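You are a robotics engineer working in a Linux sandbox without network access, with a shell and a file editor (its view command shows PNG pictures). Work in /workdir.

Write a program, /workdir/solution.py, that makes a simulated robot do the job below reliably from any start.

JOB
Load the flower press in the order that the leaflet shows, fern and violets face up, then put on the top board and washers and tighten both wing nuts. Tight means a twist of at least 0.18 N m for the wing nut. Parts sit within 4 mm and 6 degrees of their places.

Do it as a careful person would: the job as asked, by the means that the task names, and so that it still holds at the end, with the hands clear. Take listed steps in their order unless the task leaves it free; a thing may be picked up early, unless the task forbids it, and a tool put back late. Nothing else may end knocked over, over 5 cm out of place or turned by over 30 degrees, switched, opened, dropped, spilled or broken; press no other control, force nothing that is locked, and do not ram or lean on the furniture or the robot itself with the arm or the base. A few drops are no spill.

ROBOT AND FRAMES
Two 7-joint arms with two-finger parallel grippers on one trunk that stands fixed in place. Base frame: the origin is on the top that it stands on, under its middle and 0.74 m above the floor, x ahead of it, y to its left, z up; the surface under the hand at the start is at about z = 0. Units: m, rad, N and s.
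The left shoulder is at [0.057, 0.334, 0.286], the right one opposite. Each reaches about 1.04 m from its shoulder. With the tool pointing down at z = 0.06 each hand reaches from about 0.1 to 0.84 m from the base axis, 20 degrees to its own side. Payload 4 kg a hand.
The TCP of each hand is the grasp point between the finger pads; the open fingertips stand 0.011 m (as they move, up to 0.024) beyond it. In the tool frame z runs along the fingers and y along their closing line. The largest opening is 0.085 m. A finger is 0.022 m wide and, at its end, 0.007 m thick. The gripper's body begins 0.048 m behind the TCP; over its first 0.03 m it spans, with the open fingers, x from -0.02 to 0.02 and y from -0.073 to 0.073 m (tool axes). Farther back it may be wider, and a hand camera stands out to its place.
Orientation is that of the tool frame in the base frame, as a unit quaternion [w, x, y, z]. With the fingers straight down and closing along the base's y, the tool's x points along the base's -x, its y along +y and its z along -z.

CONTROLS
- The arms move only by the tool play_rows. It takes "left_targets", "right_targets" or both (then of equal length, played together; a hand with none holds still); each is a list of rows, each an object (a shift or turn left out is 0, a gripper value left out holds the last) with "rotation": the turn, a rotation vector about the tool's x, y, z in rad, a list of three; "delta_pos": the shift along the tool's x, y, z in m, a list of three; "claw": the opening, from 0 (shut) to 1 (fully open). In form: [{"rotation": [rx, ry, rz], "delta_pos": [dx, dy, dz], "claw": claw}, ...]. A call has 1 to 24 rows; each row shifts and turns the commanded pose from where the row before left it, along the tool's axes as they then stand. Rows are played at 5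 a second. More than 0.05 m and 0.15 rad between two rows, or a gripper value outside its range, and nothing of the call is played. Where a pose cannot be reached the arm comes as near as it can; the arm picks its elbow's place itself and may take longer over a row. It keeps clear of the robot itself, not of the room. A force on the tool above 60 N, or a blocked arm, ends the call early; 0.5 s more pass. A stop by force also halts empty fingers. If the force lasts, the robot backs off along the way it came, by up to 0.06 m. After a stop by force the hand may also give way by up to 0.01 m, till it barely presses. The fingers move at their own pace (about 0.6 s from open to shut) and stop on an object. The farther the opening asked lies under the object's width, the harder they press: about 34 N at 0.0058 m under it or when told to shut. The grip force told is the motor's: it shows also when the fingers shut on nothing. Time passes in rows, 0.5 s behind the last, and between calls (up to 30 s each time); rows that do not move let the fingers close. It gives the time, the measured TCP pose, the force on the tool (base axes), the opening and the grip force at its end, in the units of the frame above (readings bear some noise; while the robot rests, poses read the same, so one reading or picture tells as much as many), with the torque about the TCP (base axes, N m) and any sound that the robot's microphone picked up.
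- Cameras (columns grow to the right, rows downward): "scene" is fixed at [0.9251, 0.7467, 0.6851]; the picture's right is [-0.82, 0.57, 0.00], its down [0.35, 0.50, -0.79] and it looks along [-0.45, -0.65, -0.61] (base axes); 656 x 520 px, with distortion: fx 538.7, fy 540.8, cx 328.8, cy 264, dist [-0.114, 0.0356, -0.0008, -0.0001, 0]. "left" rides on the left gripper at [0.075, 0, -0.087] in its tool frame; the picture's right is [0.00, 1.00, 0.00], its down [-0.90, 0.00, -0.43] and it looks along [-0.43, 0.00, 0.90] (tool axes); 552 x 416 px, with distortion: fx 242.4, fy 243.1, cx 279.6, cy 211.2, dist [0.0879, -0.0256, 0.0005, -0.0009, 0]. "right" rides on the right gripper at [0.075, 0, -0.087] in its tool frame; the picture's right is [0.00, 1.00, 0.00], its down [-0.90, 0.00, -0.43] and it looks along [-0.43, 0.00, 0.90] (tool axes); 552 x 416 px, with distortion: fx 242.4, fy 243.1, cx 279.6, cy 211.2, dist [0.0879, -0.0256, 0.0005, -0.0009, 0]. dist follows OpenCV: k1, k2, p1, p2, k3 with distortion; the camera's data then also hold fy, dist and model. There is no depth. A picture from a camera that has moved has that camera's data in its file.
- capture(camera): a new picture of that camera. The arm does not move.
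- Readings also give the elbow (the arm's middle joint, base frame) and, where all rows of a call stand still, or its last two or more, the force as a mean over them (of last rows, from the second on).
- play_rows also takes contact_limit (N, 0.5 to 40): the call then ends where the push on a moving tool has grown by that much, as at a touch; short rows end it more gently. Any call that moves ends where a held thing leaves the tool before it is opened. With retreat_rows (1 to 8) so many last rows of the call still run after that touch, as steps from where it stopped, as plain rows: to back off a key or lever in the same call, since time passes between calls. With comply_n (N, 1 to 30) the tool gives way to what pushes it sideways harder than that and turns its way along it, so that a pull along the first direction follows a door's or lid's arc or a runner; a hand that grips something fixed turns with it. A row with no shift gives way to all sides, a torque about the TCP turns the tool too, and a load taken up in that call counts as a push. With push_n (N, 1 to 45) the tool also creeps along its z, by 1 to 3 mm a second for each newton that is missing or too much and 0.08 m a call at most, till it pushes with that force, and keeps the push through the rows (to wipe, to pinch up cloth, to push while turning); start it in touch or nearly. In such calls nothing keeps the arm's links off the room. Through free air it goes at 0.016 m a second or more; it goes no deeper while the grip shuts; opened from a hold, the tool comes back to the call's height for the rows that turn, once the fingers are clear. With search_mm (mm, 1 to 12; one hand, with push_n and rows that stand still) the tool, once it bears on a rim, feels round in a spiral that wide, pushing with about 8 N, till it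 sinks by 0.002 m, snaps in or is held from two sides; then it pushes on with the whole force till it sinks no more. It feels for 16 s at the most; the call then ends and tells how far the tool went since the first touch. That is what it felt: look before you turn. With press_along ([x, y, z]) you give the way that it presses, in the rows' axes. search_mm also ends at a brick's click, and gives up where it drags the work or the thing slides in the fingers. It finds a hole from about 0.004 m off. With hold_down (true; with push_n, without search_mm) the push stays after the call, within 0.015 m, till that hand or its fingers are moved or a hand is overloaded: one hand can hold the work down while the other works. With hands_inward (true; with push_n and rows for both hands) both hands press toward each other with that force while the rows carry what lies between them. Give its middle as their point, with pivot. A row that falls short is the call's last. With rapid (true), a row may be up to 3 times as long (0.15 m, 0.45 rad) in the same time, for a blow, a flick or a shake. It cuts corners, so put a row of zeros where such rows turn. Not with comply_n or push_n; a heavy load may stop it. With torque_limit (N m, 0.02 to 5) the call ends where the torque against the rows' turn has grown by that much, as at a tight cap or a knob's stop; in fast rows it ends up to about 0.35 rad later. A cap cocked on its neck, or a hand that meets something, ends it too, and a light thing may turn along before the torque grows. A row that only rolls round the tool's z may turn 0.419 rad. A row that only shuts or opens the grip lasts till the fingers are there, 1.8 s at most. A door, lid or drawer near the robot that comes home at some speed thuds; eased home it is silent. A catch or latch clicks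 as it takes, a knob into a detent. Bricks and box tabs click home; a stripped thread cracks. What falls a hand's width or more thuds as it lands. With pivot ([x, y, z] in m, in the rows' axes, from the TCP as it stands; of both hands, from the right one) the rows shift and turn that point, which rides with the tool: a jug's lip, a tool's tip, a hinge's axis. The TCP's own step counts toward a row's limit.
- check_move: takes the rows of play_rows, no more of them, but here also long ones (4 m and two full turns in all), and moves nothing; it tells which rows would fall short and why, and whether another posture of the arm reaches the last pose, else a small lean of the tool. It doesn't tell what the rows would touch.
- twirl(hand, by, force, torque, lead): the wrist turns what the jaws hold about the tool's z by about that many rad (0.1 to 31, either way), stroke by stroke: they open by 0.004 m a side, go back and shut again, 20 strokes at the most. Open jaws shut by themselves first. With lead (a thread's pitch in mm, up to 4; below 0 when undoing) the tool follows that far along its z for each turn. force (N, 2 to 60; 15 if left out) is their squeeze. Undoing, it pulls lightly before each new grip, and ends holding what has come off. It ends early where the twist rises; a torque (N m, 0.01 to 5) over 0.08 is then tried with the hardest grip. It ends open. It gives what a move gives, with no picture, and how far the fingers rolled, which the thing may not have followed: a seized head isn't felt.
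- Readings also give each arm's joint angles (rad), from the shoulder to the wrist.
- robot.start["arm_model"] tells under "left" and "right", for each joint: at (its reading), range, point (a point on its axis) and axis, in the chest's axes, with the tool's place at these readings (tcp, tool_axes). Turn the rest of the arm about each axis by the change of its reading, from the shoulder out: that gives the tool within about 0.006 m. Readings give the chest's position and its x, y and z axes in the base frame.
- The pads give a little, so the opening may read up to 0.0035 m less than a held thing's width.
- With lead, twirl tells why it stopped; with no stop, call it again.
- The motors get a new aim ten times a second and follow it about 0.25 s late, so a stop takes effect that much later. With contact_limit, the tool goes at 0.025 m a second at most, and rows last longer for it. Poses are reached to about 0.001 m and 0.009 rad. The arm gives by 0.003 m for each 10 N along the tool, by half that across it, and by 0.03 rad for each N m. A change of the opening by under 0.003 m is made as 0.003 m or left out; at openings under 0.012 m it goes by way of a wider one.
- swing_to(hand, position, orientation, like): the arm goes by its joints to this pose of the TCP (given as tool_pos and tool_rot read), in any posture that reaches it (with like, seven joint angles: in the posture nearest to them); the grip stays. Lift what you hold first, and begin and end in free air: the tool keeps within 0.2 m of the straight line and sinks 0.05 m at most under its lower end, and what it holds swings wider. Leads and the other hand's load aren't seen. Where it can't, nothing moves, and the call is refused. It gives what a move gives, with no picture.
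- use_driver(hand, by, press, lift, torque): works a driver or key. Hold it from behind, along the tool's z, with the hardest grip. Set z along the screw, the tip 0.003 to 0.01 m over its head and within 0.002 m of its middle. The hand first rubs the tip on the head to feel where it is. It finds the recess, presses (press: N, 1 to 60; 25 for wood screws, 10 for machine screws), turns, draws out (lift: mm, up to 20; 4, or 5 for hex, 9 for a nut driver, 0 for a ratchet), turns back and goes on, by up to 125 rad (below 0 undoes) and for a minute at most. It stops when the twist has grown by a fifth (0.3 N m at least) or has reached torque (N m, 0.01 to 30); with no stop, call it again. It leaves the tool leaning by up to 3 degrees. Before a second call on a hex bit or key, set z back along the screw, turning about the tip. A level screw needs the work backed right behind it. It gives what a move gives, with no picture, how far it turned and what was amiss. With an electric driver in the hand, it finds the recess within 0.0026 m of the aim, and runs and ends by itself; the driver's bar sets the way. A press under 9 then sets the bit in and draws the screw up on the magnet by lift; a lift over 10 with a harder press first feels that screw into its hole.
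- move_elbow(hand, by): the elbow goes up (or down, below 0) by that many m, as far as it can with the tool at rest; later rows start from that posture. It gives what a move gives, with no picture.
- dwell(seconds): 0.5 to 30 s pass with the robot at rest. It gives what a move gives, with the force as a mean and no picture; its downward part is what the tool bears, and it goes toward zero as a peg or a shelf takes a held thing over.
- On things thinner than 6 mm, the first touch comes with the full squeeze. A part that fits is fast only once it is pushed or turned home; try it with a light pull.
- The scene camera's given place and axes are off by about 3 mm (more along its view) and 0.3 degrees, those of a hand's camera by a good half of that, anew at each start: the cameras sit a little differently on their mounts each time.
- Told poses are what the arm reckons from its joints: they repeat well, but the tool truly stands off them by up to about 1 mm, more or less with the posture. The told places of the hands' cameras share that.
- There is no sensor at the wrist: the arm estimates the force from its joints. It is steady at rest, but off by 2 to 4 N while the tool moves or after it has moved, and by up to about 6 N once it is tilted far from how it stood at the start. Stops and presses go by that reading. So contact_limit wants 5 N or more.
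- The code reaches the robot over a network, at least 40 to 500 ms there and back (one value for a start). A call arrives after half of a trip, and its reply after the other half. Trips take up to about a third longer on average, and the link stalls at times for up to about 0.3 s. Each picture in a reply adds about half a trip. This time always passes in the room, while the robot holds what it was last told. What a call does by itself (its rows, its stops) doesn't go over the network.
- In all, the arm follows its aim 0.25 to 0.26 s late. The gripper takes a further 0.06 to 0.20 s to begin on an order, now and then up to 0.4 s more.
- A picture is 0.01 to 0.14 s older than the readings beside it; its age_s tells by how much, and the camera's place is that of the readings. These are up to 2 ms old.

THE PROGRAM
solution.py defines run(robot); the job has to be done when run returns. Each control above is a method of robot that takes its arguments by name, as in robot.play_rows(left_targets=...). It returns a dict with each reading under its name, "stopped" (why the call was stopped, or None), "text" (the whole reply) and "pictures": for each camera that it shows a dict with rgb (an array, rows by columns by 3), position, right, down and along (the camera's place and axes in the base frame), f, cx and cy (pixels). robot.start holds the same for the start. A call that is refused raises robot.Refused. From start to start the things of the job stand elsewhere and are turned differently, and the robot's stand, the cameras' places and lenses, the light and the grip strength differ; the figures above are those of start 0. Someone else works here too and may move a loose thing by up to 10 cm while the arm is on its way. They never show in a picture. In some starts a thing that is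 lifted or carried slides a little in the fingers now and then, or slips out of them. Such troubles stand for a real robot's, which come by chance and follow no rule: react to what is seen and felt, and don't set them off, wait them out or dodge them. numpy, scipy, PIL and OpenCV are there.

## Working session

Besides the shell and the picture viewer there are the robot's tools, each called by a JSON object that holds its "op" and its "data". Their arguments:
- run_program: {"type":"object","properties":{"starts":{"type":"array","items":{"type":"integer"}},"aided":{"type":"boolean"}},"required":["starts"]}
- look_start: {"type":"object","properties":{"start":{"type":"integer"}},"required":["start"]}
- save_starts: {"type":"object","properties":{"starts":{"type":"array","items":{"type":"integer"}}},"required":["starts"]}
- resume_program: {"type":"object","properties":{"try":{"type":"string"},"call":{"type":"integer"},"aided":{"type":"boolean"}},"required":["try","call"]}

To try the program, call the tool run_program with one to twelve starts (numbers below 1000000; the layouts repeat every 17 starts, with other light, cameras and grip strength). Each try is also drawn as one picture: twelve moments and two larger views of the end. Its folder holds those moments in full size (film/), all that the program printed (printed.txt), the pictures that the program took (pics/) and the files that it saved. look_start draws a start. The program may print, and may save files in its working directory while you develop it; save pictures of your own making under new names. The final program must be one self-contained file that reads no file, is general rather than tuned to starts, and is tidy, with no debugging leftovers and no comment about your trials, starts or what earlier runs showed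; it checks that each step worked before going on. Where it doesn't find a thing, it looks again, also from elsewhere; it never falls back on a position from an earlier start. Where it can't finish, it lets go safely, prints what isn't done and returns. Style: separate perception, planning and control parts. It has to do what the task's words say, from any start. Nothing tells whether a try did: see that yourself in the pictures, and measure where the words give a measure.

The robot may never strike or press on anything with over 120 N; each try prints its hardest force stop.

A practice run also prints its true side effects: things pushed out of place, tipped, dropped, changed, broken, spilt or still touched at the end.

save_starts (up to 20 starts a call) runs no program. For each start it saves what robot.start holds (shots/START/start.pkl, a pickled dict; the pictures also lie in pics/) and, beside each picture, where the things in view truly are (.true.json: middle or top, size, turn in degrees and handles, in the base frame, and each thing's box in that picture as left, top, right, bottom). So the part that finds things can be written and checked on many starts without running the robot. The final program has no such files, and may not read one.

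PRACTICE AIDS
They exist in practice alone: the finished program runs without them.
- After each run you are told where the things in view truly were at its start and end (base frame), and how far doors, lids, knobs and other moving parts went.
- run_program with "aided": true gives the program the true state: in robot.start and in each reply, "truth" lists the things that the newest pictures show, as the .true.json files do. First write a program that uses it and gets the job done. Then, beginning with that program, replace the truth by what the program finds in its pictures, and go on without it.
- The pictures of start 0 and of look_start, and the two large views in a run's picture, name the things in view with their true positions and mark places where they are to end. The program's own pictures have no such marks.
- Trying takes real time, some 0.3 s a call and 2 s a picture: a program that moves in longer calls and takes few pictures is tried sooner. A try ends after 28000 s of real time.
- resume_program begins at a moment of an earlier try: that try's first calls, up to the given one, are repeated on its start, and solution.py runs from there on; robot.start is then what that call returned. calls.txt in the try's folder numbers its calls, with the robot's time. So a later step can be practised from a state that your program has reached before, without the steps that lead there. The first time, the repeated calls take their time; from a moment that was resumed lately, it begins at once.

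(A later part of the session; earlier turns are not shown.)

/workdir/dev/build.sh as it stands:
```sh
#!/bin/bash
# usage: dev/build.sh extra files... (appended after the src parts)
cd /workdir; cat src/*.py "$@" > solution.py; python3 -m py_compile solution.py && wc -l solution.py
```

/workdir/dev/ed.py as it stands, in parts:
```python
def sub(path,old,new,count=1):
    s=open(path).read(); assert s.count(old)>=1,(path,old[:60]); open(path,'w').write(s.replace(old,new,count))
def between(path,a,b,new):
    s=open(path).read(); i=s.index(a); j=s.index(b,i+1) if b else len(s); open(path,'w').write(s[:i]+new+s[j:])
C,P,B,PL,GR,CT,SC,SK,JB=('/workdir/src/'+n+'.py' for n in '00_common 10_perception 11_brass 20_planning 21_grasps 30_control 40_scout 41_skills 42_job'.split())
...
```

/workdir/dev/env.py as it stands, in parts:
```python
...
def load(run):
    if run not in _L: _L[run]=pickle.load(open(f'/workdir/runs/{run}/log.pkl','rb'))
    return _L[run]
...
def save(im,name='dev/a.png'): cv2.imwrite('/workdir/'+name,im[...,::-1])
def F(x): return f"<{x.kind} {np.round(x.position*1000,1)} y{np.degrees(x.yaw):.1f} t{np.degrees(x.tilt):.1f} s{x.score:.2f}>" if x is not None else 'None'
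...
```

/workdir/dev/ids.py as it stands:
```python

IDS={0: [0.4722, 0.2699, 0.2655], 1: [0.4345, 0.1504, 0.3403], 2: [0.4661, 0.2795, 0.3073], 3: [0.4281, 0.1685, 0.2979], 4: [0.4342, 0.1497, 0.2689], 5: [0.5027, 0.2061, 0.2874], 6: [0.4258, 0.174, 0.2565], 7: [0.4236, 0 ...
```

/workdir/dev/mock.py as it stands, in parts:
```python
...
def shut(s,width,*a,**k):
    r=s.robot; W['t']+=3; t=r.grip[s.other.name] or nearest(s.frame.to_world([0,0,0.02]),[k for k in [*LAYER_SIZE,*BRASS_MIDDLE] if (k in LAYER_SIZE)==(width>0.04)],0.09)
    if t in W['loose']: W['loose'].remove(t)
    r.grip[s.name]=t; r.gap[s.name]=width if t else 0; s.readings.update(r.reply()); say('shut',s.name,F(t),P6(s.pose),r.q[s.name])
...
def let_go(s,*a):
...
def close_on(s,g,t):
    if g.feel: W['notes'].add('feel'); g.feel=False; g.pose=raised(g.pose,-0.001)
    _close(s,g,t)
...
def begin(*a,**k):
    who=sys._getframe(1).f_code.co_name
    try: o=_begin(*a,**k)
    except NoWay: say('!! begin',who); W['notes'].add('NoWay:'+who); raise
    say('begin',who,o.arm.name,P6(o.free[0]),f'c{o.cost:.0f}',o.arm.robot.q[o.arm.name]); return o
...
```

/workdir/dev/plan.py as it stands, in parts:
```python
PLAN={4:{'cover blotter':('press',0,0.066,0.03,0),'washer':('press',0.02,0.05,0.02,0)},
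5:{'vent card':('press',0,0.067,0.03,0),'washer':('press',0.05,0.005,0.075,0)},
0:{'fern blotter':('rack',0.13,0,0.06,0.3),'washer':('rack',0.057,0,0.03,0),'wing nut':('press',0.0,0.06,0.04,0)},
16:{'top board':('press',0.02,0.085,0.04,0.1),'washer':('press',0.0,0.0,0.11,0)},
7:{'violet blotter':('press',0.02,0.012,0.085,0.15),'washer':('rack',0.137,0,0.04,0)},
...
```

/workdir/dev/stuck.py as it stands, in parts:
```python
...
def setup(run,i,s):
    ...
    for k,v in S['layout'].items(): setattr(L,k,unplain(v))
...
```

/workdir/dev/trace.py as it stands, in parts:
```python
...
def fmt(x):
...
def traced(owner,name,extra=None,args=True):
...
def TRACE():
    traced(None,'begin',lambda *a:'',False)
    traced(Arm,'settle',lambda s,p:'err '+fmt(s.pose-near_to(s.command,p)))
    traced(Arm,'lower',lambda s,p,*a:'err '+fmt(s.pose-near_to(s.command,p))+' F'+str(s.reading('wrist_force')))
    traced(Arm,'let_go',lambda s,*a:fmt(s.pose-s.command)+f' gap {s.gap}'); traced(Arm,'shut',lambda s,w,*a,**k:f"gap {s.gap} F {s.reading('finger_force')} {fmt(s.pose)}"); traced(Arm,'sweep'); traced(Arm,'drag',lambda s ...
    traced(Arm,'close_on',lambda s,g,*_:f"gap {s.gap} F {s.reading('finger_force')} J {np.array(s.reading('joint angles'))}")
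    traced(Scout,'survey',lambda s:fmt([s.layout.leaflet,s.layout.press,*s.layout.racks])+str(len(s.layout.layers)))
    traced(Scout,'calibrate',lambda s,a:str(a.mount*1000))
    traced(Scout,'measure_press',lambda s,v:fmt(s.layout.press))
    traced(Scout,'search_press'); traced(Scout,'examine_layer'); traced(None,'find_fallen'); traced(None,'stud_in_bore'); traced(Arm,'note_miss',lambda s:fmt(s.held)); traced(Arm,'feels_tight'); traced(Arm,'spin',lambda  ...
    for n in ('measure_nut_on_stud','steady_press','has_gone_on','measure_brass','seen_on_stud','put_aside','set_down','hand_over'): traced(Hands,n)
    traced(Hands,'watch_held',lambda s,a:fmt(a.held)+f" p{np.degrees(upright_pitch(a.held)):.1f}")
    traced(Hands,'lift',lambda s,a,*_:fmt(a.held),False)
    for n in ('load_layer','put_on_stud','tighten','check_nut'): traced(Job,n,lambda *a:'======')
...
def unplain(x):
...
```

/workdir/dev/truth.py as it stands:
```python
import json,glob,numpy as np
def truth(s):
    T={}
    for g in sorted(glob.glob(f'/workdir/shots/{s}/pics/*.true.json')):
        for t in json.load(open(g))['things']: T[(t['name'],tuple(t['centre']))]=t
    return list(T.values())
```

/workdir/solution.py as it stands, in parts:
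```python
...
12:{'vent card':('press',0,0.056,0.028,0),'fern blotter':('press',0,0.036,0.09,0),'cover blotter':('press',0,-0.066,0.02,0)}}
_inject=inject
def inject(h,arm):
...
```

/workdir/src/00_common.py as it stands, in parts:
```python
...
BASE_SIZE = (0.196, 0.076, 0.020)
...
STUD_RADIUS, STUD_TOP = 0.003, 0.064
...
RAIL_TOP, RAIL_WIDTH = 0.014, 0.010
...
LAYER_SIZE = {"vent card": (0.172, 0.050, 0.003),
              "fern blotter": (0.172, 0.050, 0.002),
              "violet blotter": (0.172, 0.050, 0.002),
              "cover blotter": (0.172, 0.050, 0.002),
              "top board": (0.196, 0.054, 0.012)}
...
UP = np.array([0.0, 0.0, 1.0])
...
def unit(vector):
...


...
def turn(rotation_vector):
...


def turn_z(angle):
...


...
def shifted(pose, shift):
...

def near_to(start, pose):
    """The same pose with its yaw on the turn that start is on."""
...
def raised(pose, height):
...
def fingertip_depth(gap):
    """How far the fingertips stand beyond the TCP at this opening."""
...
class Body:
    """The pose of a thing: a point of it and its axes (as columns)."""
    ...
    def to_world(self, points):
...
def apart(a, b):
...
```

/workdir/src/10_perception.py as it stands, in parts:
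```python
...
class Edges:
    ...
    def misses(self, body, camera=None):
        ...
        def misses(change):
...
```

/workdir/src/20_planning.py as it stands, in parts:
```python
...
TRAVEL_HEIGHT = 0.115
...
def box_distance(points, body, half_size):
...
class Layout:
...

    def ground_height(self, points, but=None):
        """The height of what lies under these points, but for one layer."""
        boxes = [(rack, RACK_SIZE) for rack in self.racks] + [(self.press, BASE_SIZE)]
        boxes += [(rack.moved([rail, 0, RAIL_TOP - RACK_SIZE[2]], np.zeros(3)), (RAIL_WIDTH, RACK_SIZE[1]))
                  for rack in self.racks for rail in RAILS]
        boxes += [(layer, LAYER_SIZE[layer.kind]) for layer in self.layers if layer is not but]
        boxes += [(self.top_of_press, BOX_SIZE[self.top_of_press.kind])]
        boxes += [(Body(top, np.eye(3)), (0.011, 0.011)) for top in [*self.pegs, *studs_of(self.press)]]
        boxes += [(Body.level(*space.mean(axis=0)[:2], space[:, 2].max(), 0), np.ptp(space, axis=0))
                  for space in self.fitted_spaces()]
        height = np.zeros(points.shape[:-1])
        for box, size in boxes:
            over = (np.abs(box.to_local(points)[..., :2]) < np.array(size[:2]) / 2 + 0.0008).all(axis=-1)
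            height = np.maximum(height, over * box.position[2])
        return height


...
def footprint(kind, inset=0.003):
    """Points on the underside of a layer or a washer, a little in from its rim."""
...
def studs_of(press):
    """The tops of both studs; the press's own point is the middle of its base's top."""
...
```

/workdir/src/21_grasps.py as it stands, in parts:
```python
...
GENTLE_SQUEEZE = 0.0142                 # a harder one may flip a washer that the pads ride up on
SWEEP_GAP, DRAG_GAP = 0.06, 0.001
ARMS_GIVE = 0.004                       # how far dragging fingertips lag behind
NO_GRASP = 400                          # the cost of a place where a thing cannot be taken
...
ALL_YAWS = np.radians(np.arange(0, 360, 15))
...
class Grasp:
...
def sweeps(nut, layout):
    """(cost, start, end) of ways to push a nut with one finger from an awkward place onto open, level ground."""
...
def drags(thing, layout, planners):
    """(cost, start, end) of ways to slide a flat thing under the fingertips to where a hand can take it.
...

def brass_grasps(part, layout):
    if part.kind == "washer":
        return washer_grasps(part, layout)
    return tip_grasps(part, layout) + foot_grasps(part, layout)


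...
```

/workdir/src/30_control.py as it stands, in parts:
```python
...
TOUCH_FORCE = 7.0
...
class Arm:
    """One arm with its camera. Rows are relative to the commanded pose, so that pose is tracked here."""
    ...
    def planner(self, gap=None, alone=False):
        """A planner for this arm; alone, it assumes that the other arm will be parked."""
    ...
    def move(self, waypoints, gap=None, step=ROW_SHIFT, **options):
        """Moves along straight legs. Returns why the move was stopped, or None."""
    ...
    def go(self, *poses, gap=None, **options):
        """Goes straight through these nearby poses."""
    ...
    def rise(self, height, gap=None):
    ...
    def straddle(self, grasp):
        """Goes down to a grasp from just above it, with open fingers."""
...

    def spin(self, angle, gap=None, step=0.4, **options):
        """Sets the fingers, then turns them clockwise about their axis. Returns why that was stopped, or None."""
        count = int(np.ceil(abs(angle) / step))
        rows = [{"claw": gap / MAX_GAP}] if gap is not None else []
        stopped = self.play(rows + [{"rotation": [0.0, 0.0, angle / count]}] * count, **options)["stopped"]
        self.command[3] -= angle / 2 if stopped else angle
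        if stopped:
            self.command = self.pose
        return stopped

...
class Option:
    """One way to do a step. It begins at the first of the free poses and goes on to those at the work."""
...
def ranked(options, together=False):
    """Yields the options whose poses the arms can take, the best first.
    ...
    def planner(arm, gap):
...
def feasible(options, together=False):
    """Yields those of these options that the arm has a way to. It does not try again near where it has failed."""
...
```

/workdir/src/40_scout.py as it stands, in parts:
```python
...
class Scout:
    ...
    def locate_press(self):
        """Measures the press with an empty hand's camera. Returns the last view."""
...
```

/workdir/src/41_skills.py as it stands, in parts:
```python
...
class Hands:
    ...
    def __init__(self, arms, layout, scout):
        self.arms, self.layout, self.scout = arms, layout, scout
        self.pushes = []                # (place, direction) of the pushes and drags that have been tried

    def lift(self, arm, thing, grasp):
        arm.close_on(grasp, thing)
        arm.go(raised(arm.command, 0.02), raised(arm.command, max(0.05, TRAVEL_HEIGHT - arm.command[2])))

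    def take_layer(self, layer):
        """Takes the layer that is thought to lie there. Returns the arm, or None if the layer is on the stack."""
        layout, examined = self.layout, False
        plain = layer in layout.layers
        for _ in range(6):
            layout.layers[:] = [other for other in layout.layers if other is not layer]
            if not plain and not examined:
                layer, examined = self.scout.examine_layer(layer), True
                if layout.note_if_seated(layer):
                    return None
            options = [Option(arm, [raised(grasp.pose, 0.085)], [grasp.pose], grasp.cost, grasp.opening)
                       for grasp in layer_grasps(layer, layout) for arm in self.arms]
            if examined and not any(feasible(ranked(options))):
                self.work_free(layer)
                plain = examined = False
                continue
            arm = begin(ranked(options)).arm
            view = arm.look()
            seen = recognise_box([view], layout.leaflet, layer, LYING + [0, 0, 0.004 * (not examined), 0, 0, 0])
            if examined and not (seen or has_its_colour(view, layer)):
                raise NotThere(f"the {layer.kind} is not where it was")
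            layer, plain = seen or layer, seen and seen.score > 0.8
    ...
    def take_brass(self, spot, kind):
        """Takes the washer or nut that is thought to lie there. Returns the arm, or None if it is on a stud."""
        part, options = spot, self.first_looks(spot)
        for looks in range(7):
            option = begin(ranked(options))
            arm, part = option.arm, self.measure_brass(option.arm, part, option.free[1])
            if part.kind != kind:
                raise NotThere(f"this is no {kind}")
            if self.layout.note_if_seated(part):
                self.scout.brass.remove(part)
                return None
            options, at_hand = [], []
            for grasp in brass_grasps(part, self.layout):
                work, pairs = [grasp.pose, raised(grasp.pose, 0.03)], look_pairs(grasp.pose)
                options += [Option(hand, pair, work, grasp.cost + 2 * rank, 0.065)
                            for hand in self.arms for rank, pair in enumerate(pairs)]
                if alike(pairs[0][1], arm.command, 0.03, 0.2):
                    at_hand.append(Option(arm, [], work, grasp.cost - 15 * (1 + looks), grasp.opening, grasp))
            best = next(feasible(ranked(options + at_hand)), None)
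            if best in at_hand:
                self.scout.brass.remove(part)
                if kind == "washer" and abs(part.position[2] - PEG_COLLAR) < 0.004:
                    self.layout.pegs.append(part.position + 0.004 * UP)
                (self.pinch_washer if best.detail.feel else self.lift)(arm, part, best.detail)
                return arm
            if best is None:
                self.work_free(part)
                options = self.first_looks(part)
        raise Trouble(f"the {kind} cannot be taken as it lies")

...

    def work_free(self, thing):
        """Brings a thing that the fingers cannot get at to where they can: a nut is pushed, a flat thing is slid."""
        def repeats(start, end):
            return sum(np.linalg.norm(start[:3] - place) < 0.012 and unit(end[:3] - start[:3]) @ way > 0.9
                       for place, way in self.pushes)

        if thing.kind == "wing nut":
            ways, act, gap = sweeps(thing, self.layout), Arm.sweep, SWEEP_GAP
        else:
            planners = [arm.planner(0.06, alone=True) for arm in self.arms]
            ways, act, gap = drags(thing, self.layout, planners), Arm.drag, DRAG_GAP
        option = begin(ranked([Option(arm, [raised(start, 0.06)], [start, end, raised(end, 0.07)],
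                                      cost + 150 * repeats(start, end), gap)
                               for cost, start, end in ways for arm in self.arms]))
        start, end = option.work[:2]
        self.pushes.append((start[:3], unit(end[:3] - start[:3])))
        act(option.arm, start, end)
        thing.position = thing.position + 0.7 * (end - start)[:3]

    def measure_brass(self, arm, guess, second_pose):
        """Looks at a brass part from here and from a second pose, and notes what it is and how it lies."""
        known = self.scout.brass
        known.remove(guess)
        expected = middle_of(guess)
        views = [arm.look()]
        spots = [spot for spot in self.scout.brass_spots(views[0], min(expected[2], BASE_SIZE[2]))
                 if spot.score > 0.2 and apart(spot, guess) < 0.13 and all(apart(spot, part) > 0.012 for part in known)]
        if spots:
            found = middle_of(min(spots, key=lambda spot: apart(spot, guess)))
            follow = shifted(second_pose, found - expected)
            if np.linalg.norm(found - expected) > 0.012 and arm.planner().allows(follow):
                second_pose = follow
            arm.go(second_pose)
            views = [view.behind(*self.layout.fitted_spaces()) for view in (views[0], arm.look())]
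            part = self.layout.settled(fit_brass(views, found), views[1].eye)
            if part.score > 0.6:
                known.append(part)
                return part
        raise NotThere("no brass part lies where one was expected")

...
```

```bash
cd /workdir && grep -n -E "examine_layer|close_on|drag|INJECT|measure_press|search_press|====" runs/041_start5/trace.txt | cut -c1-270 | head -75
```

```text
15:  66.3 w   78 close_on right Grasp([201.  -64.1  29.7][-137.    0.   -0.] feel=False c12) <vent card [183.5 -80.5  16.2] y43.0 t0.0 r0 s1.00> -> None gap 0.0499 F 41.9 J [ 1.   0.6 -0.1  2.3  0.1  0.3 -0.5]
19:  77.7 w   99 INJECTED vent card [477.2  18.7  20. ] 0.02
22:  80.7 w  104 measure_press V6 -> True <press base [416.2  -6.2  20. ] y112.3 t0.0 r0 s0.88>
26:  95.4 w  123 examine_layer <vent card [495.  20.  10.] y110.0 t0.0 r0 s0.92> -> <vent card [478.3  17.7   3. ] y112.2 t0.0 r0 s0.79> 
29: 113.1 w  150 drag right [478.3  17.7  27. ][127.2   0.    0. ] [501.4  35.2  27. ][127.2   0.    0. ] -> None [501.1  35.3  82. ][-232.9    0.    -0. ]
33: 118.0 w  158 examine_layer <vent card [494.4  29.9   3. ] y112.2 t0.0 r0 s0.79> -> <vent card [497.7  32.3   3. ] y112.4 t0.0 r0 s0.81> 
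40: 138.3 w  185 close_on right Grasp([494.6  38.9  24.5][112.6  19.5  -0. ] feel=True c93) <vent card [497.3  32.4   3. ] y112.6 t0.0 r0 s0.92> -> None gap 0.0499 F 42.0 J [ 1.1  1.1  0.5  1.2 -0.2  1.1 -1.9]
45: 145.3 w  199 measure_press V13 -> True <press base [416.1  -6.2  20. ] y112.2 t0.0 r0 s1.00>
51: 160.3 w  226 measure_press V15 -> True <press base [416.3  -6.2  20. ] y112.1 t0.0 r0 s0.96>
53: 160.3 w  226 load_layer True vent card -> None ======
61: 182.0 w  253 close_on left Grasp([599.6 202.5  30.2][-132.    0.   -0.] feel=False c0) <fern blotter [599.6 202.5  15.7] y48.0 t0.0 r0 s1.00> -> None gap 0.0499 F 41.8 J [ 0.4  0.9  0.3  1.4 -0.3  0.9 -0.8]
65: 195.1 w  277 INJECTED fern blotter [382.  -20.1  20. ] 0.085
68: 197.7 w  280 measure_press V17 -> True <press base [417.7  -7.1  20. ] y111.9 t0.0 r0 s1.00>
72: 212.4 w  298 examine_layer <fern blotter [355. -35.  10.] y110.0 t0.0 r0 s0.95> -> <fern blotter [341.  -35.3   5.3] y112.9 t3.5 r-1 s1.00> 
79: 233.3 w  332 close_on right Grasp([339.  -28.   26.3][114.   20.8  -3.5] feel=True c88) <fern blotter [341.1 -35.1   5.2] y112.8 t3.5 r-1 s1.00> -> None gap 0.0499 F 41.9 J [ 1.2  0.8  0.3  1.7  0.1  0.9 -2.2]
99: 293.4 w  435 measure_press V25 -> True <press base [418.   -5.5  20. ] y111.7 t0.0 r0 s0.98>
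100: 293.4 w  435 measure_press V25 -> True <press base [418.   -5.5  20. ] y111.7 t0.0 r0 s0.98>
108: 315.9 w  460 close_on left Grasp([601.2 202.2  30.3][-131.6    0.1   -0.1] feel=False c0) <fern blotter [601.3 202.2  15.8] y-131.6 t0.3 r-0 s1.00> -> None gap 0.0499 F 43.9 J [ 0.6  1.   0.7  1.5 -0.7  1.  -0.6]
113: 322.2 w  474 measure_press V27 -> True <press base [419.1  -6.4  20. ] y111.3 t0.0 r0 s1.00>
119: 336.5 w  501 measure_press V29 -> True <press base [419.4  -6.8  20. ] y111.3 t0.0 r0 s1.00>
121: 336.5 w  501 load_layer True fern blotter -> None ======
129: 354.9 w  524 close_on left Grasp([ 241.9 -141.    30.7][-137.2    0.    -0. ] feel=False c0) <cover blotter [ 241.9 -141.    16.2] y42.8 t0.0 r0 s1.00> -> None gap 0.0499 F 41.9 J [ 1.3  0.8  0.1  1.6 -0.1  0.7 -1.9]
133: 364.3 w  540 INJECTED cover blotter [466.   11.4  20. ] 0.035
136: 366.2 w  543 measure_press V31 -> True <press base [419.4  -6.4  20. ] y111.3 t0.0 r0 s0.54>
140: 380.5 w  560 examine_layer <cover blotter [510.  25.  45.] y115.0 t0.0 r0 s0.79> -> <cover blotter [468.4  16.5  12.2] y111.6 t24.4 r-0 s1.00> 
143: 400.8 w  598 drag right [457.8  12.3  44.5][111.6   0.    0. ] [498.7  28.5  44.5][111.6   0.    0. ] -> None [497.8  28.9  82.7][-248.4   -0.    -0.2]
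147: 405.9 w  606 examine_layer <cover blotter [497.   27.9  12.2] y111.6 t24.4 r-0 s1.00> -> <cover blotter [470.   17.3  12.1] y111.5 t24.4 r-0 s1.00> 
150: 424.7 w  642 drag right [463.2  14.6  44.4][141.5   0.    0. ] [490.6  49.1  44.4][141.5   0.    0. ] -> None [490.3  48.5  85.2][-218.5    0.    -0. ]
154: 429.8 w  650 examine_layer <cover blotter [489.2  41.4  12.1] y111.5 t24.4 r-0 s1.00> -> <cover blotter [469.9  17.4  12.2] y111.6 t24.4 r-0 s0.97> 
157: 449.7 w  688 drag right [463.2  14.7  44.5][81.6  0.   0. ] [506.7   8.3  44.5][81.6  0.   0. ] -> None [505.    7.6  84. ][-278.3    0.1   -0.1]
161: 455.9 w  697 examine_layer <cover blotter [500.4  12.9  12.2] y111.6 t24.4 r-0 s0.97> -> <cover blotter [470.   17.2  12.2] y111.6 t24.4 r-0 s0.85> 
164: 477.5 w  734 drag right [471.7  17.8  44.5][201.6   0.    0. ] [512.6  34.   44.5][201.6   0.    0. ] -> None [512.   32.9  80.1][-158.4    0.     0.1]
168: 482.3 w  742 examine_layer <cover blotter [498.7  28.5  12.2] y111.6 t24.4 r-0 s0.85> -> <cover blotter [470.5  17.3  12.1] y111.6 t24.4 r-0 s1.00> 
171: 503.8 w  789 drag right [464.8  15.   44.4][171.6   0.    0. ] [474.1  78.3  44.4][171.6   0.    0. ] -> None [474.6  78.4  83.9][-188.4    0.1    0.1]
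175: 508.2 w  797 examine_layer <cover blotter [477.   61.6  12.1] y111.6 t24.4 r-0 s1.00> -> <cover blotter [468.6  18.7  12.2] y111.6 t24.4 r-0 s0.93> 
178: 533.8 w  853 drag right [462.9  16.4  44.5][231.6   0.    0. ] [528.8 -35.7  44.5][231.6   0.    0. ] -> None [528.9 -35.9  80.5][-128.3    0.1    0.2]
183: 549.6 w  873 measure_press V46 -> False <press base [419.4  -6.8  20. ] y111.3 t0.0 r0 s1.00>
188: 565.8 w  894 examine_layer <cover blotter [485.  15.  10.] y105.0 t0.0 r0 s0.91> -> <cover blotter [468.4  13.7   1.5] y105.8 t2.9 r1 s1.00> 
191: 585.7 w  930 drag left [468.4  13.7  25.5][180.8   0.    0. ] [512.4  14.4  25.5][180.8   0.    0. ] -> None [513.6  13.8  80.2][180.7  -0.1   0.1]
195: 590.3 w  938 examine_layer <cover blotter [499.2  14.2   1.5] y105.8 t2.9 r1 s1.00> -> <cover blotter [507.   13.4   2. ] y106.1 t0.0 r0 s1.00> 
202: 612.0 w  970 close_on left Grasp([509.    5.7  24.5][-74.   19.5  -0. ] feel=True c93) <cover blotter [507.   12.4   2. ] y106.0 t0.0 r0 s1.00> -> None gap 0.0499 F 41.9 J [ 1.   1.1  0.6  1.1 -0.3  1.3 -2.4]
206: 617.2 w  982 measure_press V53 -> False <press base [419.4  -6.8  20. ] y111.3 t0.0 r0 s1.00>
216: 638.9 w 1020 measure_press V55 -> False <press base [419.4  -6.8  20. ] y111.3 t0.0 r0 s1.00>
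226: 708.9 w 1098 !! search_press  Trouble the press is not to be seen
229: 717.6 w 1109 measure_press V66 -> False <press base [419.4  -6.8  20. ] y111.3 t0.0 r0 s1.00>
240: 789.5 w 1189 !! search_press  Trouble the press is not to be seen
243: 803.5 w 1207 measure_press V78 -> False <press base [419.4  -6.8  20. ] y111.3 t0.0 r0 s1.00>
254: 881.2 w 1298 !! search_press  Trouble the press is not to be seen
257: 886.3 w 1305 measure_press V89 -> False <press base [419.4  -6.8  20. ] y111.3 t0.0 r0 s1.00>
267: 964.3 w 1395 !! search_press  Trouble the press is not to be seen
270: 978.4 w 1411 measure_press V100 -> False <press base [419.4  -6.8  20. ] y111.3 t0.0 r0 s1.00>
283:1051.2 w 1494 !! search_press  Trouble the press is not to be seen
286:1064.6 w 1510 measure_press V112 -> False <press base [419.4  -6.8  20. ] y111.3 t0.0 r0 s1.00>
296:1139.1 w 1597 !! search_press  Trouble the press is not to be seen
299:1149.3 w 1608 measure_press V123 -> False <press base [419.4  -6.8  20. ] y111.3 t0.0 r0 s1.00>
310:1224.3 w 1693 !! search_press  Trouble the press is not to be seen
313:1238.9 w 1708 measure_press V134 -> False <press base [419.4  -6.8  20. ] y111.3 t0.0 r0 s1.00>
324:1312.8 w 1782 !! search_press  Trouble the press is not to be seen
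327:1324.1 w 1796 measure_press V146 -> False <press base [419.4  -6.8  20. ] y111.3 t0.0 r0 s1.00>
337:1400.6 w 1883 !! search_press  Trouble the press is not to be seen
340:1411.0 w 1895 measure_press V157 -> False <press base [419.4  -6.8  20. ] y111.3 t0.0 r0 s1.00>
351:1476.3 w 1971 !! search_press  Trouble the press is not to be seen
354:1482.5 w 1977 measure_press V168 -> False <press base [419.4  -6.8  20. ] y111.3 t0.0 r0 s1.00>
366:1560.1 w 2060 !! search_press  Trouble the press is not to be seen
```

```bash
cd /workdir && sed -n 174,186p runs/041_start5/trace.txt | cut -c1-300; cat dev/env.py | cut -c1-200; cat > /tmp/c.py <<'EOF'
exec(open('/workdir/dev/env.py').read())
L=load('041_start5')
ims=[L[i][1]['pictures'][L[i][0]]['rgb'] for i in (44,45,46,47)]
ims=[cv2.resize(i,(552,416)) for i in ims]
save(np.vstack([np.hstack(ims[:2]),np.hstack(ims[2:])]))
EOF
python3 /tmp/c.py
```

```text
 508.2 w  797 find_fallen (V43,V44) <leaflet [291.8 131.4   0. ] y42.3 t60.0 r0 s0.89> <cover blotter [477.   61.6  12.1] y111.6 t24.4 r-0 s1.00> -> <cover blotter [469.   19.   12.8] y111.7 t28.9 r-0 s1.00> 
 508.2 w  797 examine_layer <cover blotter [477.   61.6  12.1] y111.6 t24.4 r-0 s1.00> -> <cover blotter [468.6  18.7  12.2] y111.6 t24.4 r-0 s0.93> 
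 517.4 w  811 begin  -> Opt(right [462.9  16.4 104.5][231.6   0.    0. ] c143) 
 521.4 w  819 lower right [462.9  16.4  32.5][231.6   0.    0. ] -> 0.0117 err [ 1.2  0.7 11.7][-0.1  0.2  0.1] F[1.0, -1.2, 3.7]
 533.8 w  853 drag right [462.9  16.4  44.5][231.6   0.    0. ] [528.8 -35.7  44.5][231.6   0.    0. ] -> None [528.9 -35.9  80.5][-128.3    0.1    0.2]
 533.8 w  853 work_free <cover blotter [468.6  18.7  12.2] y111.6 t24.4 r-0 s0.93> -> None 
 533.8 w  853 !! load_layer True cover blotter Trouble the cover blotter cannot be taken as it lies
 536.1 w  855 let_go right -> None [-0.1  0.  -0.3][ 0.  -0.1 -0.2] gap 0.0139
 549.6 w  872 begin  -> Opt(right [419.4  -6.8 115. ][291.3   0.    0. ] c0) 
 549.6 w  873 measure_press V46 -> False <press base [419.4  -6.8  20. ] y111.3 t0.0 r0 s1.00>
 549.6 w  873 note_stacked V46 cover blotter -> False 
 549.6 w  875     move_elbow None 
 563.5 w  889 begin  -> Opt(left [460.9 -43.2 181. ][195.   11.5   0. ] c0) 
import glob,sys,pickle,time
sys.path.insert(0,'/workdir/dev')
exec(''.join(open(f).read() for f in sorted(glob.glob('/workdir/src/*.py'))))
from sheet import tile
from truth import truth
np.set_printoptions(precision=2,suppress=True,linewidth=200)
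def hand_view(pic,gap=0.085):
    v=View(pic); v.gap=gap
    m=Body(CAMERA_OFFSET,np.column_stack([[0,1,0],unit(np.array([-0.9017,0,-0.4324])),unit(np.array([-0.4324,0,0.9017]))]))
    ax=v.camera.axes@m.axes.T; v.tool=Body(v.camera.position-ax@CAMERA_OFFSET,ax); return v
def draw_box(im,view,b,col=(0,255,0),k=1):
    pts,_=box_outline(b.kind,b.to_local(view.eye))
    for p in view.project(b.to_world(pts)): cv2.circle(im,tuple(((p+0.5)*k-0.5).round().astype(int).tolist()),1,col,-1)
_L={}
def load(run):
    if run not in _L: _L[run]=pickle.load(open(f'/workdir/runs/{run}/log.pkl','rb'))
    return _L[run]
def lv(run,i):
    e=load(run)[i]; cam=e[0]; v=View(e[1]['pictures'][cam])
    if cam=='scene': v.info={}; v.truth=e[1].get('truth'); return v
    d=e[3]; v.tool=Body(*d['tool']); v.camera=v.camera.moved(d['mount'][:3],d['mount'][3:])
    v=v.behind(*(v.tool.to_world(p) for p in finger_parts(d['gap']))); v.info=d; v.rd=e[2]; v.truth=e[1].get('truth'); v.cam=cam
    v.held=Body(*d['held']) if d['held'] else None
    v.press=Body(*d['press'],'press base') if d['press'] else None
    return v
def up(v,k=2): return cv2.resize(np.clip(v.rgb,0,255).astype(np.uint8),None,fx=k,fy=k,interpolation=cv2.INTER_CUBIC)
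def save(im,name='dev/a.png'): cv2.imwrite('/workdir/'+name,im[...,::-1])
def F(x): return f"<{x.kind} {np.round(x.position*1000,1)} y{np.degrees(x.yaw):.1f} t{np.degrees(x.tilt):.1f} s{x.score:.2f}>" if x is not None else 'None'
def tr(v,name): return [t for t in (v.truth or []) if t['name']==name]
def show_edges(v,body,reach=0.006,k=2):
    im=up(v,k); im[cv2.resize(v.hidden,im.shape[1::-1],interpolation=cv2.INTER_NEAREST)>0,2]=200
    e=find_edges(v,body,reach); draw_box(im,v,body,k=k)
    if e:
        for p,w in zip(e.pixels,e.weights): cv2.circle(im,tuple(((p+0.5)*k-0.5).round().astype(int).tolist()),2,(255,int(255*(1-w)),0),-1)
    return im
def crop(v,parts,centre=None,half=0.03,n=300):
    c=v.project(centre if centre is not None else middle_of(parts[0])); s=v.pixel_size(centre if centre is not None else middle_of(parts[0])); z=n/(2*half/s)
    pix=c+ (np.stack(np.meshgrid(*[np.arange(n)]*2),-1)-n/2)/z
    im=cv2.remap(np.clip(v.rgb,0,255).astype(np.uint8),pix[...,0].astype(np.float32),pix[...,1].astype(np.float32),cv2.INTER_CUBIC)
    im=np.clip(255*(im/255.)**0.7,0,255).astype(np.uint8)
    for part,col in zip(parts,[(0,255,0),(0,255,255),(255,0,255)]):
        for piece in BRASS_SHAPES[part.kind]:
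            q=((v.project(part.to_world(piece))-c)*z+n/2).astype(np.float32)
            cv2.polylines(im,[np.int32(cv2.convexHull(q)*16)],True,col,1,cv2.LINE_AA,4)
    return im
def layout_of(s,stack=True):
    T=truth(s); L=Layout()
    t=[t for t in T if 'base' in t['name']][0]; L.press=Body.level(*t['centre'][:2],0.02,np.radians(t['yaw']),'press base')
    st=pickle.load(open(f'/workdir/shots/{s}/start.pkl','rb')); v=View(st['pictures']['scene']); L.leaflet=find_leaflet(v)
    for t in T:
        if 'rack' in t['name']:
            r=Body.level(*t['centre'][:2],RACK_SIZE[2],np.radians(t['yaw']),'rack')
            if sum(r.to_local(q['centre'])[0] for q in T if q['name'] in LAYER_SIZE and np.linalg.norm(r.position-q['centre'])<0.17)<0: r.axes=r.axes@turn_z(np.pi)
            L.racks.append(r)
    if stack: L.stack=['vent card','fern blotter','cover blotter','vent card','violet blotter','cover blotter','vent card','top board']
    return L
```

View /workdir/dev/a.png

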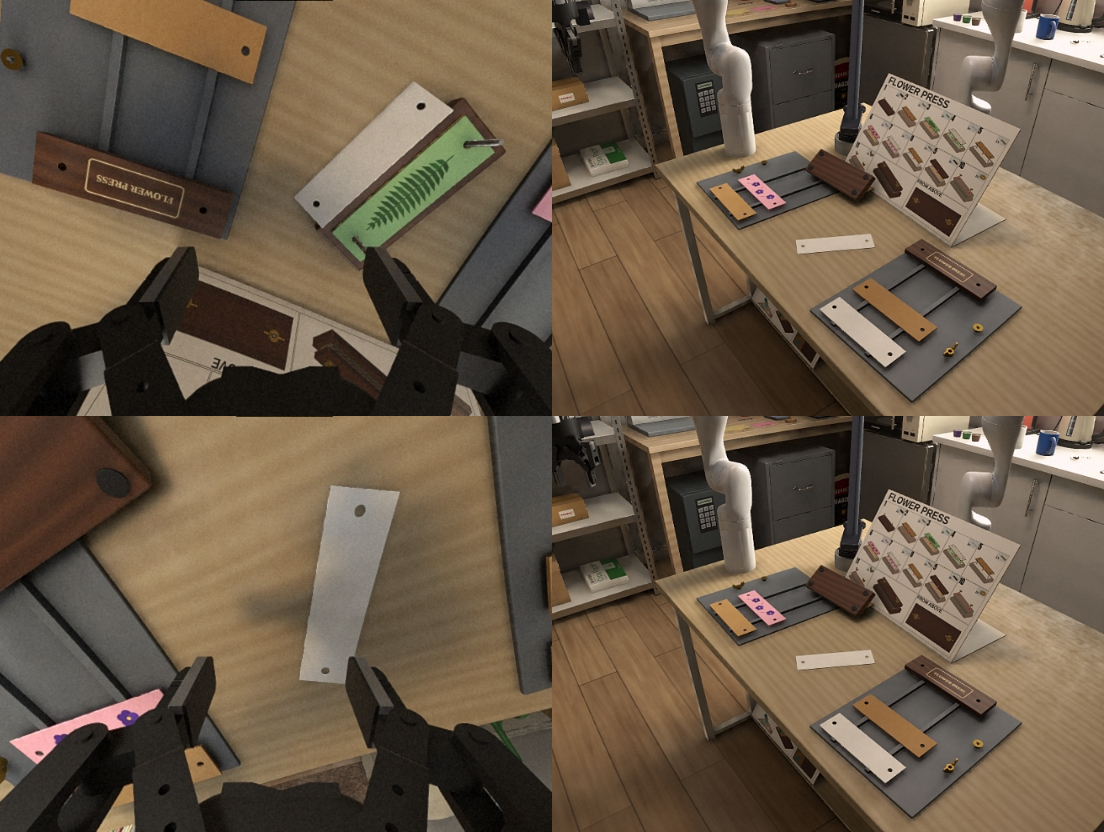

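```bash
cd /workdir && rm -rf src_bak7 && cp -r src src_bak7 && python3 - <<'EOF'
exec(open('/workdir/dev/ed.py').read())
sub(PL,'''    def ground_height(self, points, but=None):
''','''    def press_bears(self, layer):
        """Those points of a layer that lean on the press while a long edge stands beside it."""
        points = layer.to_world(footprint(layer.kind))
        leans = abs(layer.axes[2, 1]) > 0.2 and points[:, 2].min() < RAIL_TOP
        return points[leans & (box_distance(points, self.press, np.array(BASE_SIZE) / 2) < 0.004)]

    def ground_height(self, points, but=None):
''')
sub(GR,'''SWEEP_GAP, DRAG_GAP = 0.06, 0.001
''','''SWEEP_GAP, DRAG_GAP, TUG_GAP = 0.06, 0.001, 0.024
''')
sub(GR,'''def brass_grasps(part, layout):
''','''def tugs(layer, layout):
    """(cost, start, end) of ways to draw the press by a stud out from under a layer that leans on it."""
    away, borne = -unit(layer.axes[:, 2] * [1, 1, 0]), layout.press_bears(layer).mean(axis=0)
    starts = [np.array([*(stud + (fingertip_depth(TUG_GAP) - 0.018) * UP), layout.press.yaw + turned, 0, 0])
              for stud in studs_of(layout.press) for turned in ALL_YAWS[::3]]
    return [(1000 * np.linalg.norm(start[:3] - borne), start, shifted(start, 0.035 * away)) for start in starts]


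def brass_grasps(part, layout):
''')
sub(CT,'''    def spin(self, angle''','''    def tug(self, start, end):
        """Takes hold of a stud and slides the press along by it."""
        self.straddle(Grasp(start, 2 * STUD_RADIUS, TUG_GAP))
        self.shut(2 * STUD_RADIUS)
        self.move([near_to(self.command, end)], step=0.004, contact_limit=2 * TOUCH_FORCE)
        self.let_go()
        self.rise(0.06)

    def spin(self, angle''')
sub(SK,'''        self.pushes = []                # (place, direction) of the pushes and drags that have been tried

    def lift(self, arm, thing, grasp):
        arm.close_on(grasp, thing)
        arm.go(raised(arm.command, 0.02), raised(arm.command, max(0.05, TRAVEL_HEIGHT - arm.command[2])))
''','''        self.pushes = []                # (place, direction) of the pushes and drags that have been tried
        self.misses = []                # where the thing lay at each of the latest grasps that failed

    def lift(self, arm, thing, grasp):
        self.misses.append(copy.copy(thing))
        arm.close_on(grasp, thing)
        arm.go(raised(arm.command, 0.02), raised(arm.command, max(0.05, TRAVEL_HEIGHT - arm.command[2])))
        self.misses.clear()

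    def eludes_fingers(self, thing):
        return sum(apart(thing, miss) < 0.008 for miss in self.misses) > 1
''')
sub(SK,'''            if examined and not any(feasible(ranked(options))):
''','''            stuck = examined and (self.eludes_fingers(layer) or len(layout.press_bears(layer)))
            if stuck or examined and not any(feasible(ranked(options))):
''')
sub(SK,'''            best = next(feasible(ranked(options + at_hand)), None)
''','''            best = None if self.eludes_fingers(part) else next(feasible(ranked(options + at_hand)), None)
''')
between(SK,'''    def work_free(self, thing):''','''    def measure_brass(''','''    def work_free(self, thing):
        """Lets the fingers get at a thing: a nut is pushed, a flat thing is slid, or the press is drawn away."""
        def repeats(start, end):
            return sum(np.linalg.norm(start[:3] - place) < 0.012 and unit(end[:3] - start[:3]) @ way > 0.9
                       for place, way in self.pushes)

        layout, moved = self.layout, thing
        self.misses.clear()
        if thing.kind == "wing nut":
            ways, act, gap = sweeps(thing, layout), Arm.sweep, SWEEP_GAP
        elif thing.kind in LAYER_SIZE and len(layout.press_bears(thing)):
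            ways, act, gap, moved = tugs(thing, layout), Arm.tug, TUG_GAP, layout.press
        else:
            planners = [arm.planner(0.06, alone=True) for arm in self.arms]
            ways, act, gap = drags(thing, layout, planners), Arm.drag, DRAG_GAP
        option = begin(ranked([Option(arm, [raised(start, 0.06)], [start, end, raised(end, 0.07)],
                                      cost + 150 * repeats(start, end), gap)
                               for cost, start, end in ways for arm in self.arms]))
        start, end = option.work[:2]
        self.pushes.append((start[:3], unit(end[:3] - start[:3])))
        act(option.arm, start, end)
        moved.position = moved.position + 0.8 * (end - start)[:3]
        if moved is not thing:
            self.scout.locate_press()

''')
EOF
sed -n 1,30p dev/ed.py; grep -n "def work_free" -A32 src/41_skills.py | tail -8; dev/build.sh; python3 dev/lint.py; grep -n "def find_fallen" -A45 src/10_perception.py
```

```text
def sub(path,old,new,count=1):
    s=open(path).read(); assert s.count(old)>=1,(path,old[:60]); open(path,'w').write(s.replace(old,new,count))
def between(path,a,b,new):
    s=open(path).read(); i=s.index(a); j=s.index(b,i+1) if b else len(s); open(path,'w').write(s[:i]+new+s[j:])
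C,P,B,PL,GR,CT,SC,SK,JB=('/workdir/src/'+n+'.py' for n in '00_common 10_perception 11_brass 20_planning 21_grasps 30_control 40_scout 41_skills 42_job'.split())
TR='/workdir/dev/trace.py'
144-    def measure_brass(self, arm, guess, second_pose):
145-        """Looks at a brass part from here and from a second pose, and notes what it is and how it lies."""
146-        known = self.scout.brass
147-        known.remove(guess)
148-        expected = middle_of(guess)
149-        views = [arm.look()]
150-        spots = [spot for spot in self.scout.brass_spots(views[0], min(expected[2], BASE_SIZE[2]))
151-                 if spot.score > 0.2 and apart(spot, guess) < 0.13 and all(apart(spot, part) > 0.012 for part in known)]
2821 solution.py
undefined set()
unused set()
unknown attrs set()
long lines 0
425:def find_fallen(views, leaflet, guess):
426-    """A layer near guess that may lie at any height and slope, from two views; None if they show none."""
427-    half = np.array(LAYER_SIZE[guess.kind][:2]) / 2
428-    grid = np.array([(x, y) for x in np.arange(-0.114, 0.115, 0.006) for y in np.arange(-0.042, 0.043, 0.004)])
429-    excess = (np.abs(grid) - half).max(axis=1)
430-    within, around = (excess < -0.001) & (excess > -0.012), (excess > 0.001) & (excess < 0.012)
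431-    points = np.column_stack([grid, np.zeros(len(grid))])[within | around]
432-    weights = (within / within.sum() - around / around.sum())[within | around]
433-    shares = [np.where(view.hidden, np.float32(0.4), view.share(material_of(guess.kind))) for view in views]
434-
435-    def support(layer):
436-        seen = [pixel_values(share, view.project(layer.to_world(points))) for view, share in zip(views, shares)]
437-        return np.mean(seen, axis=0) @ weights - apart(layer, guess)
438-
439-    def improved(start):
440-        change, _ = climb(lambda c: support(start.moved(c[:3], c[3:])), np.zeros(6), np.repeat([0.008, 0.12], 3), 400)
441-        return start.moved(change[:3], change[3:])
442-
443-    starts = [box.moved(np.zeros(3), [0, slope, 0]) for top in (0.004, 0.018, 0.035, 0.05, 0.068)
444-              for box in find_boxes(views[0], leaflet, guess.kind, top, 3) if apart(box, guess) < 0.15
445-              for slope in (-0.3, 0, 0.3)]
446-    rough = max(map(improved, sorted([guess, *starts], key=support)[-4:]), key=support)
447-    layer = fit_box(views, improved(rough), ANYHOW, 0.006)
448-    if layer.tilt < 0.035:
449-        layer.axes = turn_z(layer.yaw)
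450-    return layer if layer.score > 0.45 and has_its_colour(views[0], layer) else None
451-
452-
453-def fit_mount(views, press):
454-    """How a hand's camera sits off its told place, from views of the press base from several sides."""
455-    mount = np.zeros(6)
456-    body = press
457-    told = [view.camera for view in views]
458-    for reach in (0.004, 0.002, 0.001):
459-        edges = [find_edges(view, body, reach) for view in views]
460-        weights = np.concatenate([found.weights for found in edges])
461-
462-        def misses(change):
463-            moved = press.moved(change[:3], change[3:6])
464-            return np.concatenate([found.misses(moved, camera.moved(change[6:9], change[9:]))
465-                                   for found, camera in zip(edges, told)]), weights
466-
467-        change = best_change(misses, np.concatenate([LYING + [0, 0, 0.0005, 0, 0, 0], MOUNT_SPREAD]), 0.4 + 300 * reach)
468-        body, mount = press.moved(change[:3], change[3:6]), change[6:]
469-        for view, camera in zip(views, told):
470-            view.camera = camera.moved(mount[:3], mount[3:])
```

```bash
cd /workdir && python3 - <<'EOF'
p='/workdir/dev/exp13.py'; s=open(p).read()
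i=s.index('_inject=inject')
s='''
PLAN={13:{'vent card':('press',0,0.012,0.08,0),'fern blotter':('press',0.01,-0.02,0.08,0.0),'cover blotter':('press',0.0,0.007,0.075,0.03)},
4:{'vent card':('press',0,-0.058,0.028,0),'fern blotter':('press',0.02,0.05,0.035,0.1),'cover blotter':('press',0.0,-0.016,0.078,0)},
5:{'vent card':('press',0,-0.018,0.08,0),'cover blotter':('press',0.0,0.05,0.035,0)},
12:{'vent card':('press',0,0.05,0.035,0),'fern blotter':('press',0,-0.01,0.076,0),'cover blotter':('press',0,0.022,0.08,0)}}
'''+s[i:]
open(p,'w').write(s)
p='/workdir/dev/trace.py'; s=open(p).read()
s=s.replace("traced(Arm,'sweep');","traced(Arm,'sweep'); traced(Arm,'tug',lambda s,*a:fmt(s.pose));")
open(p,'w').write(s)
EOF
cat > /tmp/b.py <<'EOF'
__name__='x'
exec(open('/workdir/dev/stuck.py').read())
def setup_at(run,i,s,k=0):
    L,arms=setup(run,i,s); S=pickle.load(open(f'/workdir/runs/{run}/states.pkl','rb')); S=S[sorted(S)[k]]
    for k,v in S['layout'].items(): setattr(L,k,unplain(v))
    L.fitted=[]; return L,arms
def T(x,y,z,yaw,roll,kind): return Body(np.array([x,y,z]),turn_z(np.radians(yaw))@turn([np.radians(roll),0,0]),kind)
for run,i,s,thing in (('041_start4',9,4,T(.3903,-.0193,.0131,90,-24.4,'vent card')),('041_start5',9,5,T(.4684,.0165,.0122,111.6,24.4,'cover blotter')),('040_start12',9,12,T(.4903,-.0754,.0065,3.8,-5.8,'vent card'))):
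    L,arms=setup_at(run,i,s,1); print(len(L.press_bears(thing)),thing.axes[:,2],F(L.press))
    if len(L.press_bears(thing)):
        opts=[Option(arm,[raised(a,0.06)],[a,b,raised(b,0.07)],c,TUG_GAP) for c,a,b in tugs(thing,L) for arm in arms]
        o=next(feasible(ranked(opts)),None); print(o and (o.arm.name,round(o.cost),o.work[0][:3]*1000,np.degrees(o.work[0][3]),(o.work[1]-o.work[0])[:2]*1000))
EOF
python3 /tmp/b.py; dev/build.sh dev/trace.py dev/ids.py dev/plan.py dev/exp12.py dev/exp13.py
```

```text
25 [-0.41  0.    0.91] <press base [450.7 -19.2  20. ] y90.0 t0.0 s0.97>
('right', 96, array([450.71,  52.79,  69.72]), np.float64(134.9785721560425), array([35.,  0.]))
25 [0.38 0.15 0.91] <press base [416.1  -6.2  20. ] y112.2 t0.0 s0.99>
('right', 94, array([388.91,  60.5 ,  69.72]), np.float64(157.17776322337335), array([-32.54, -12.88]))
0 [-0.01  0.1   0.99] <press base [486.7 -12.   20. ] y3.4 t0.0 s1.00>
2970 solution.py
```

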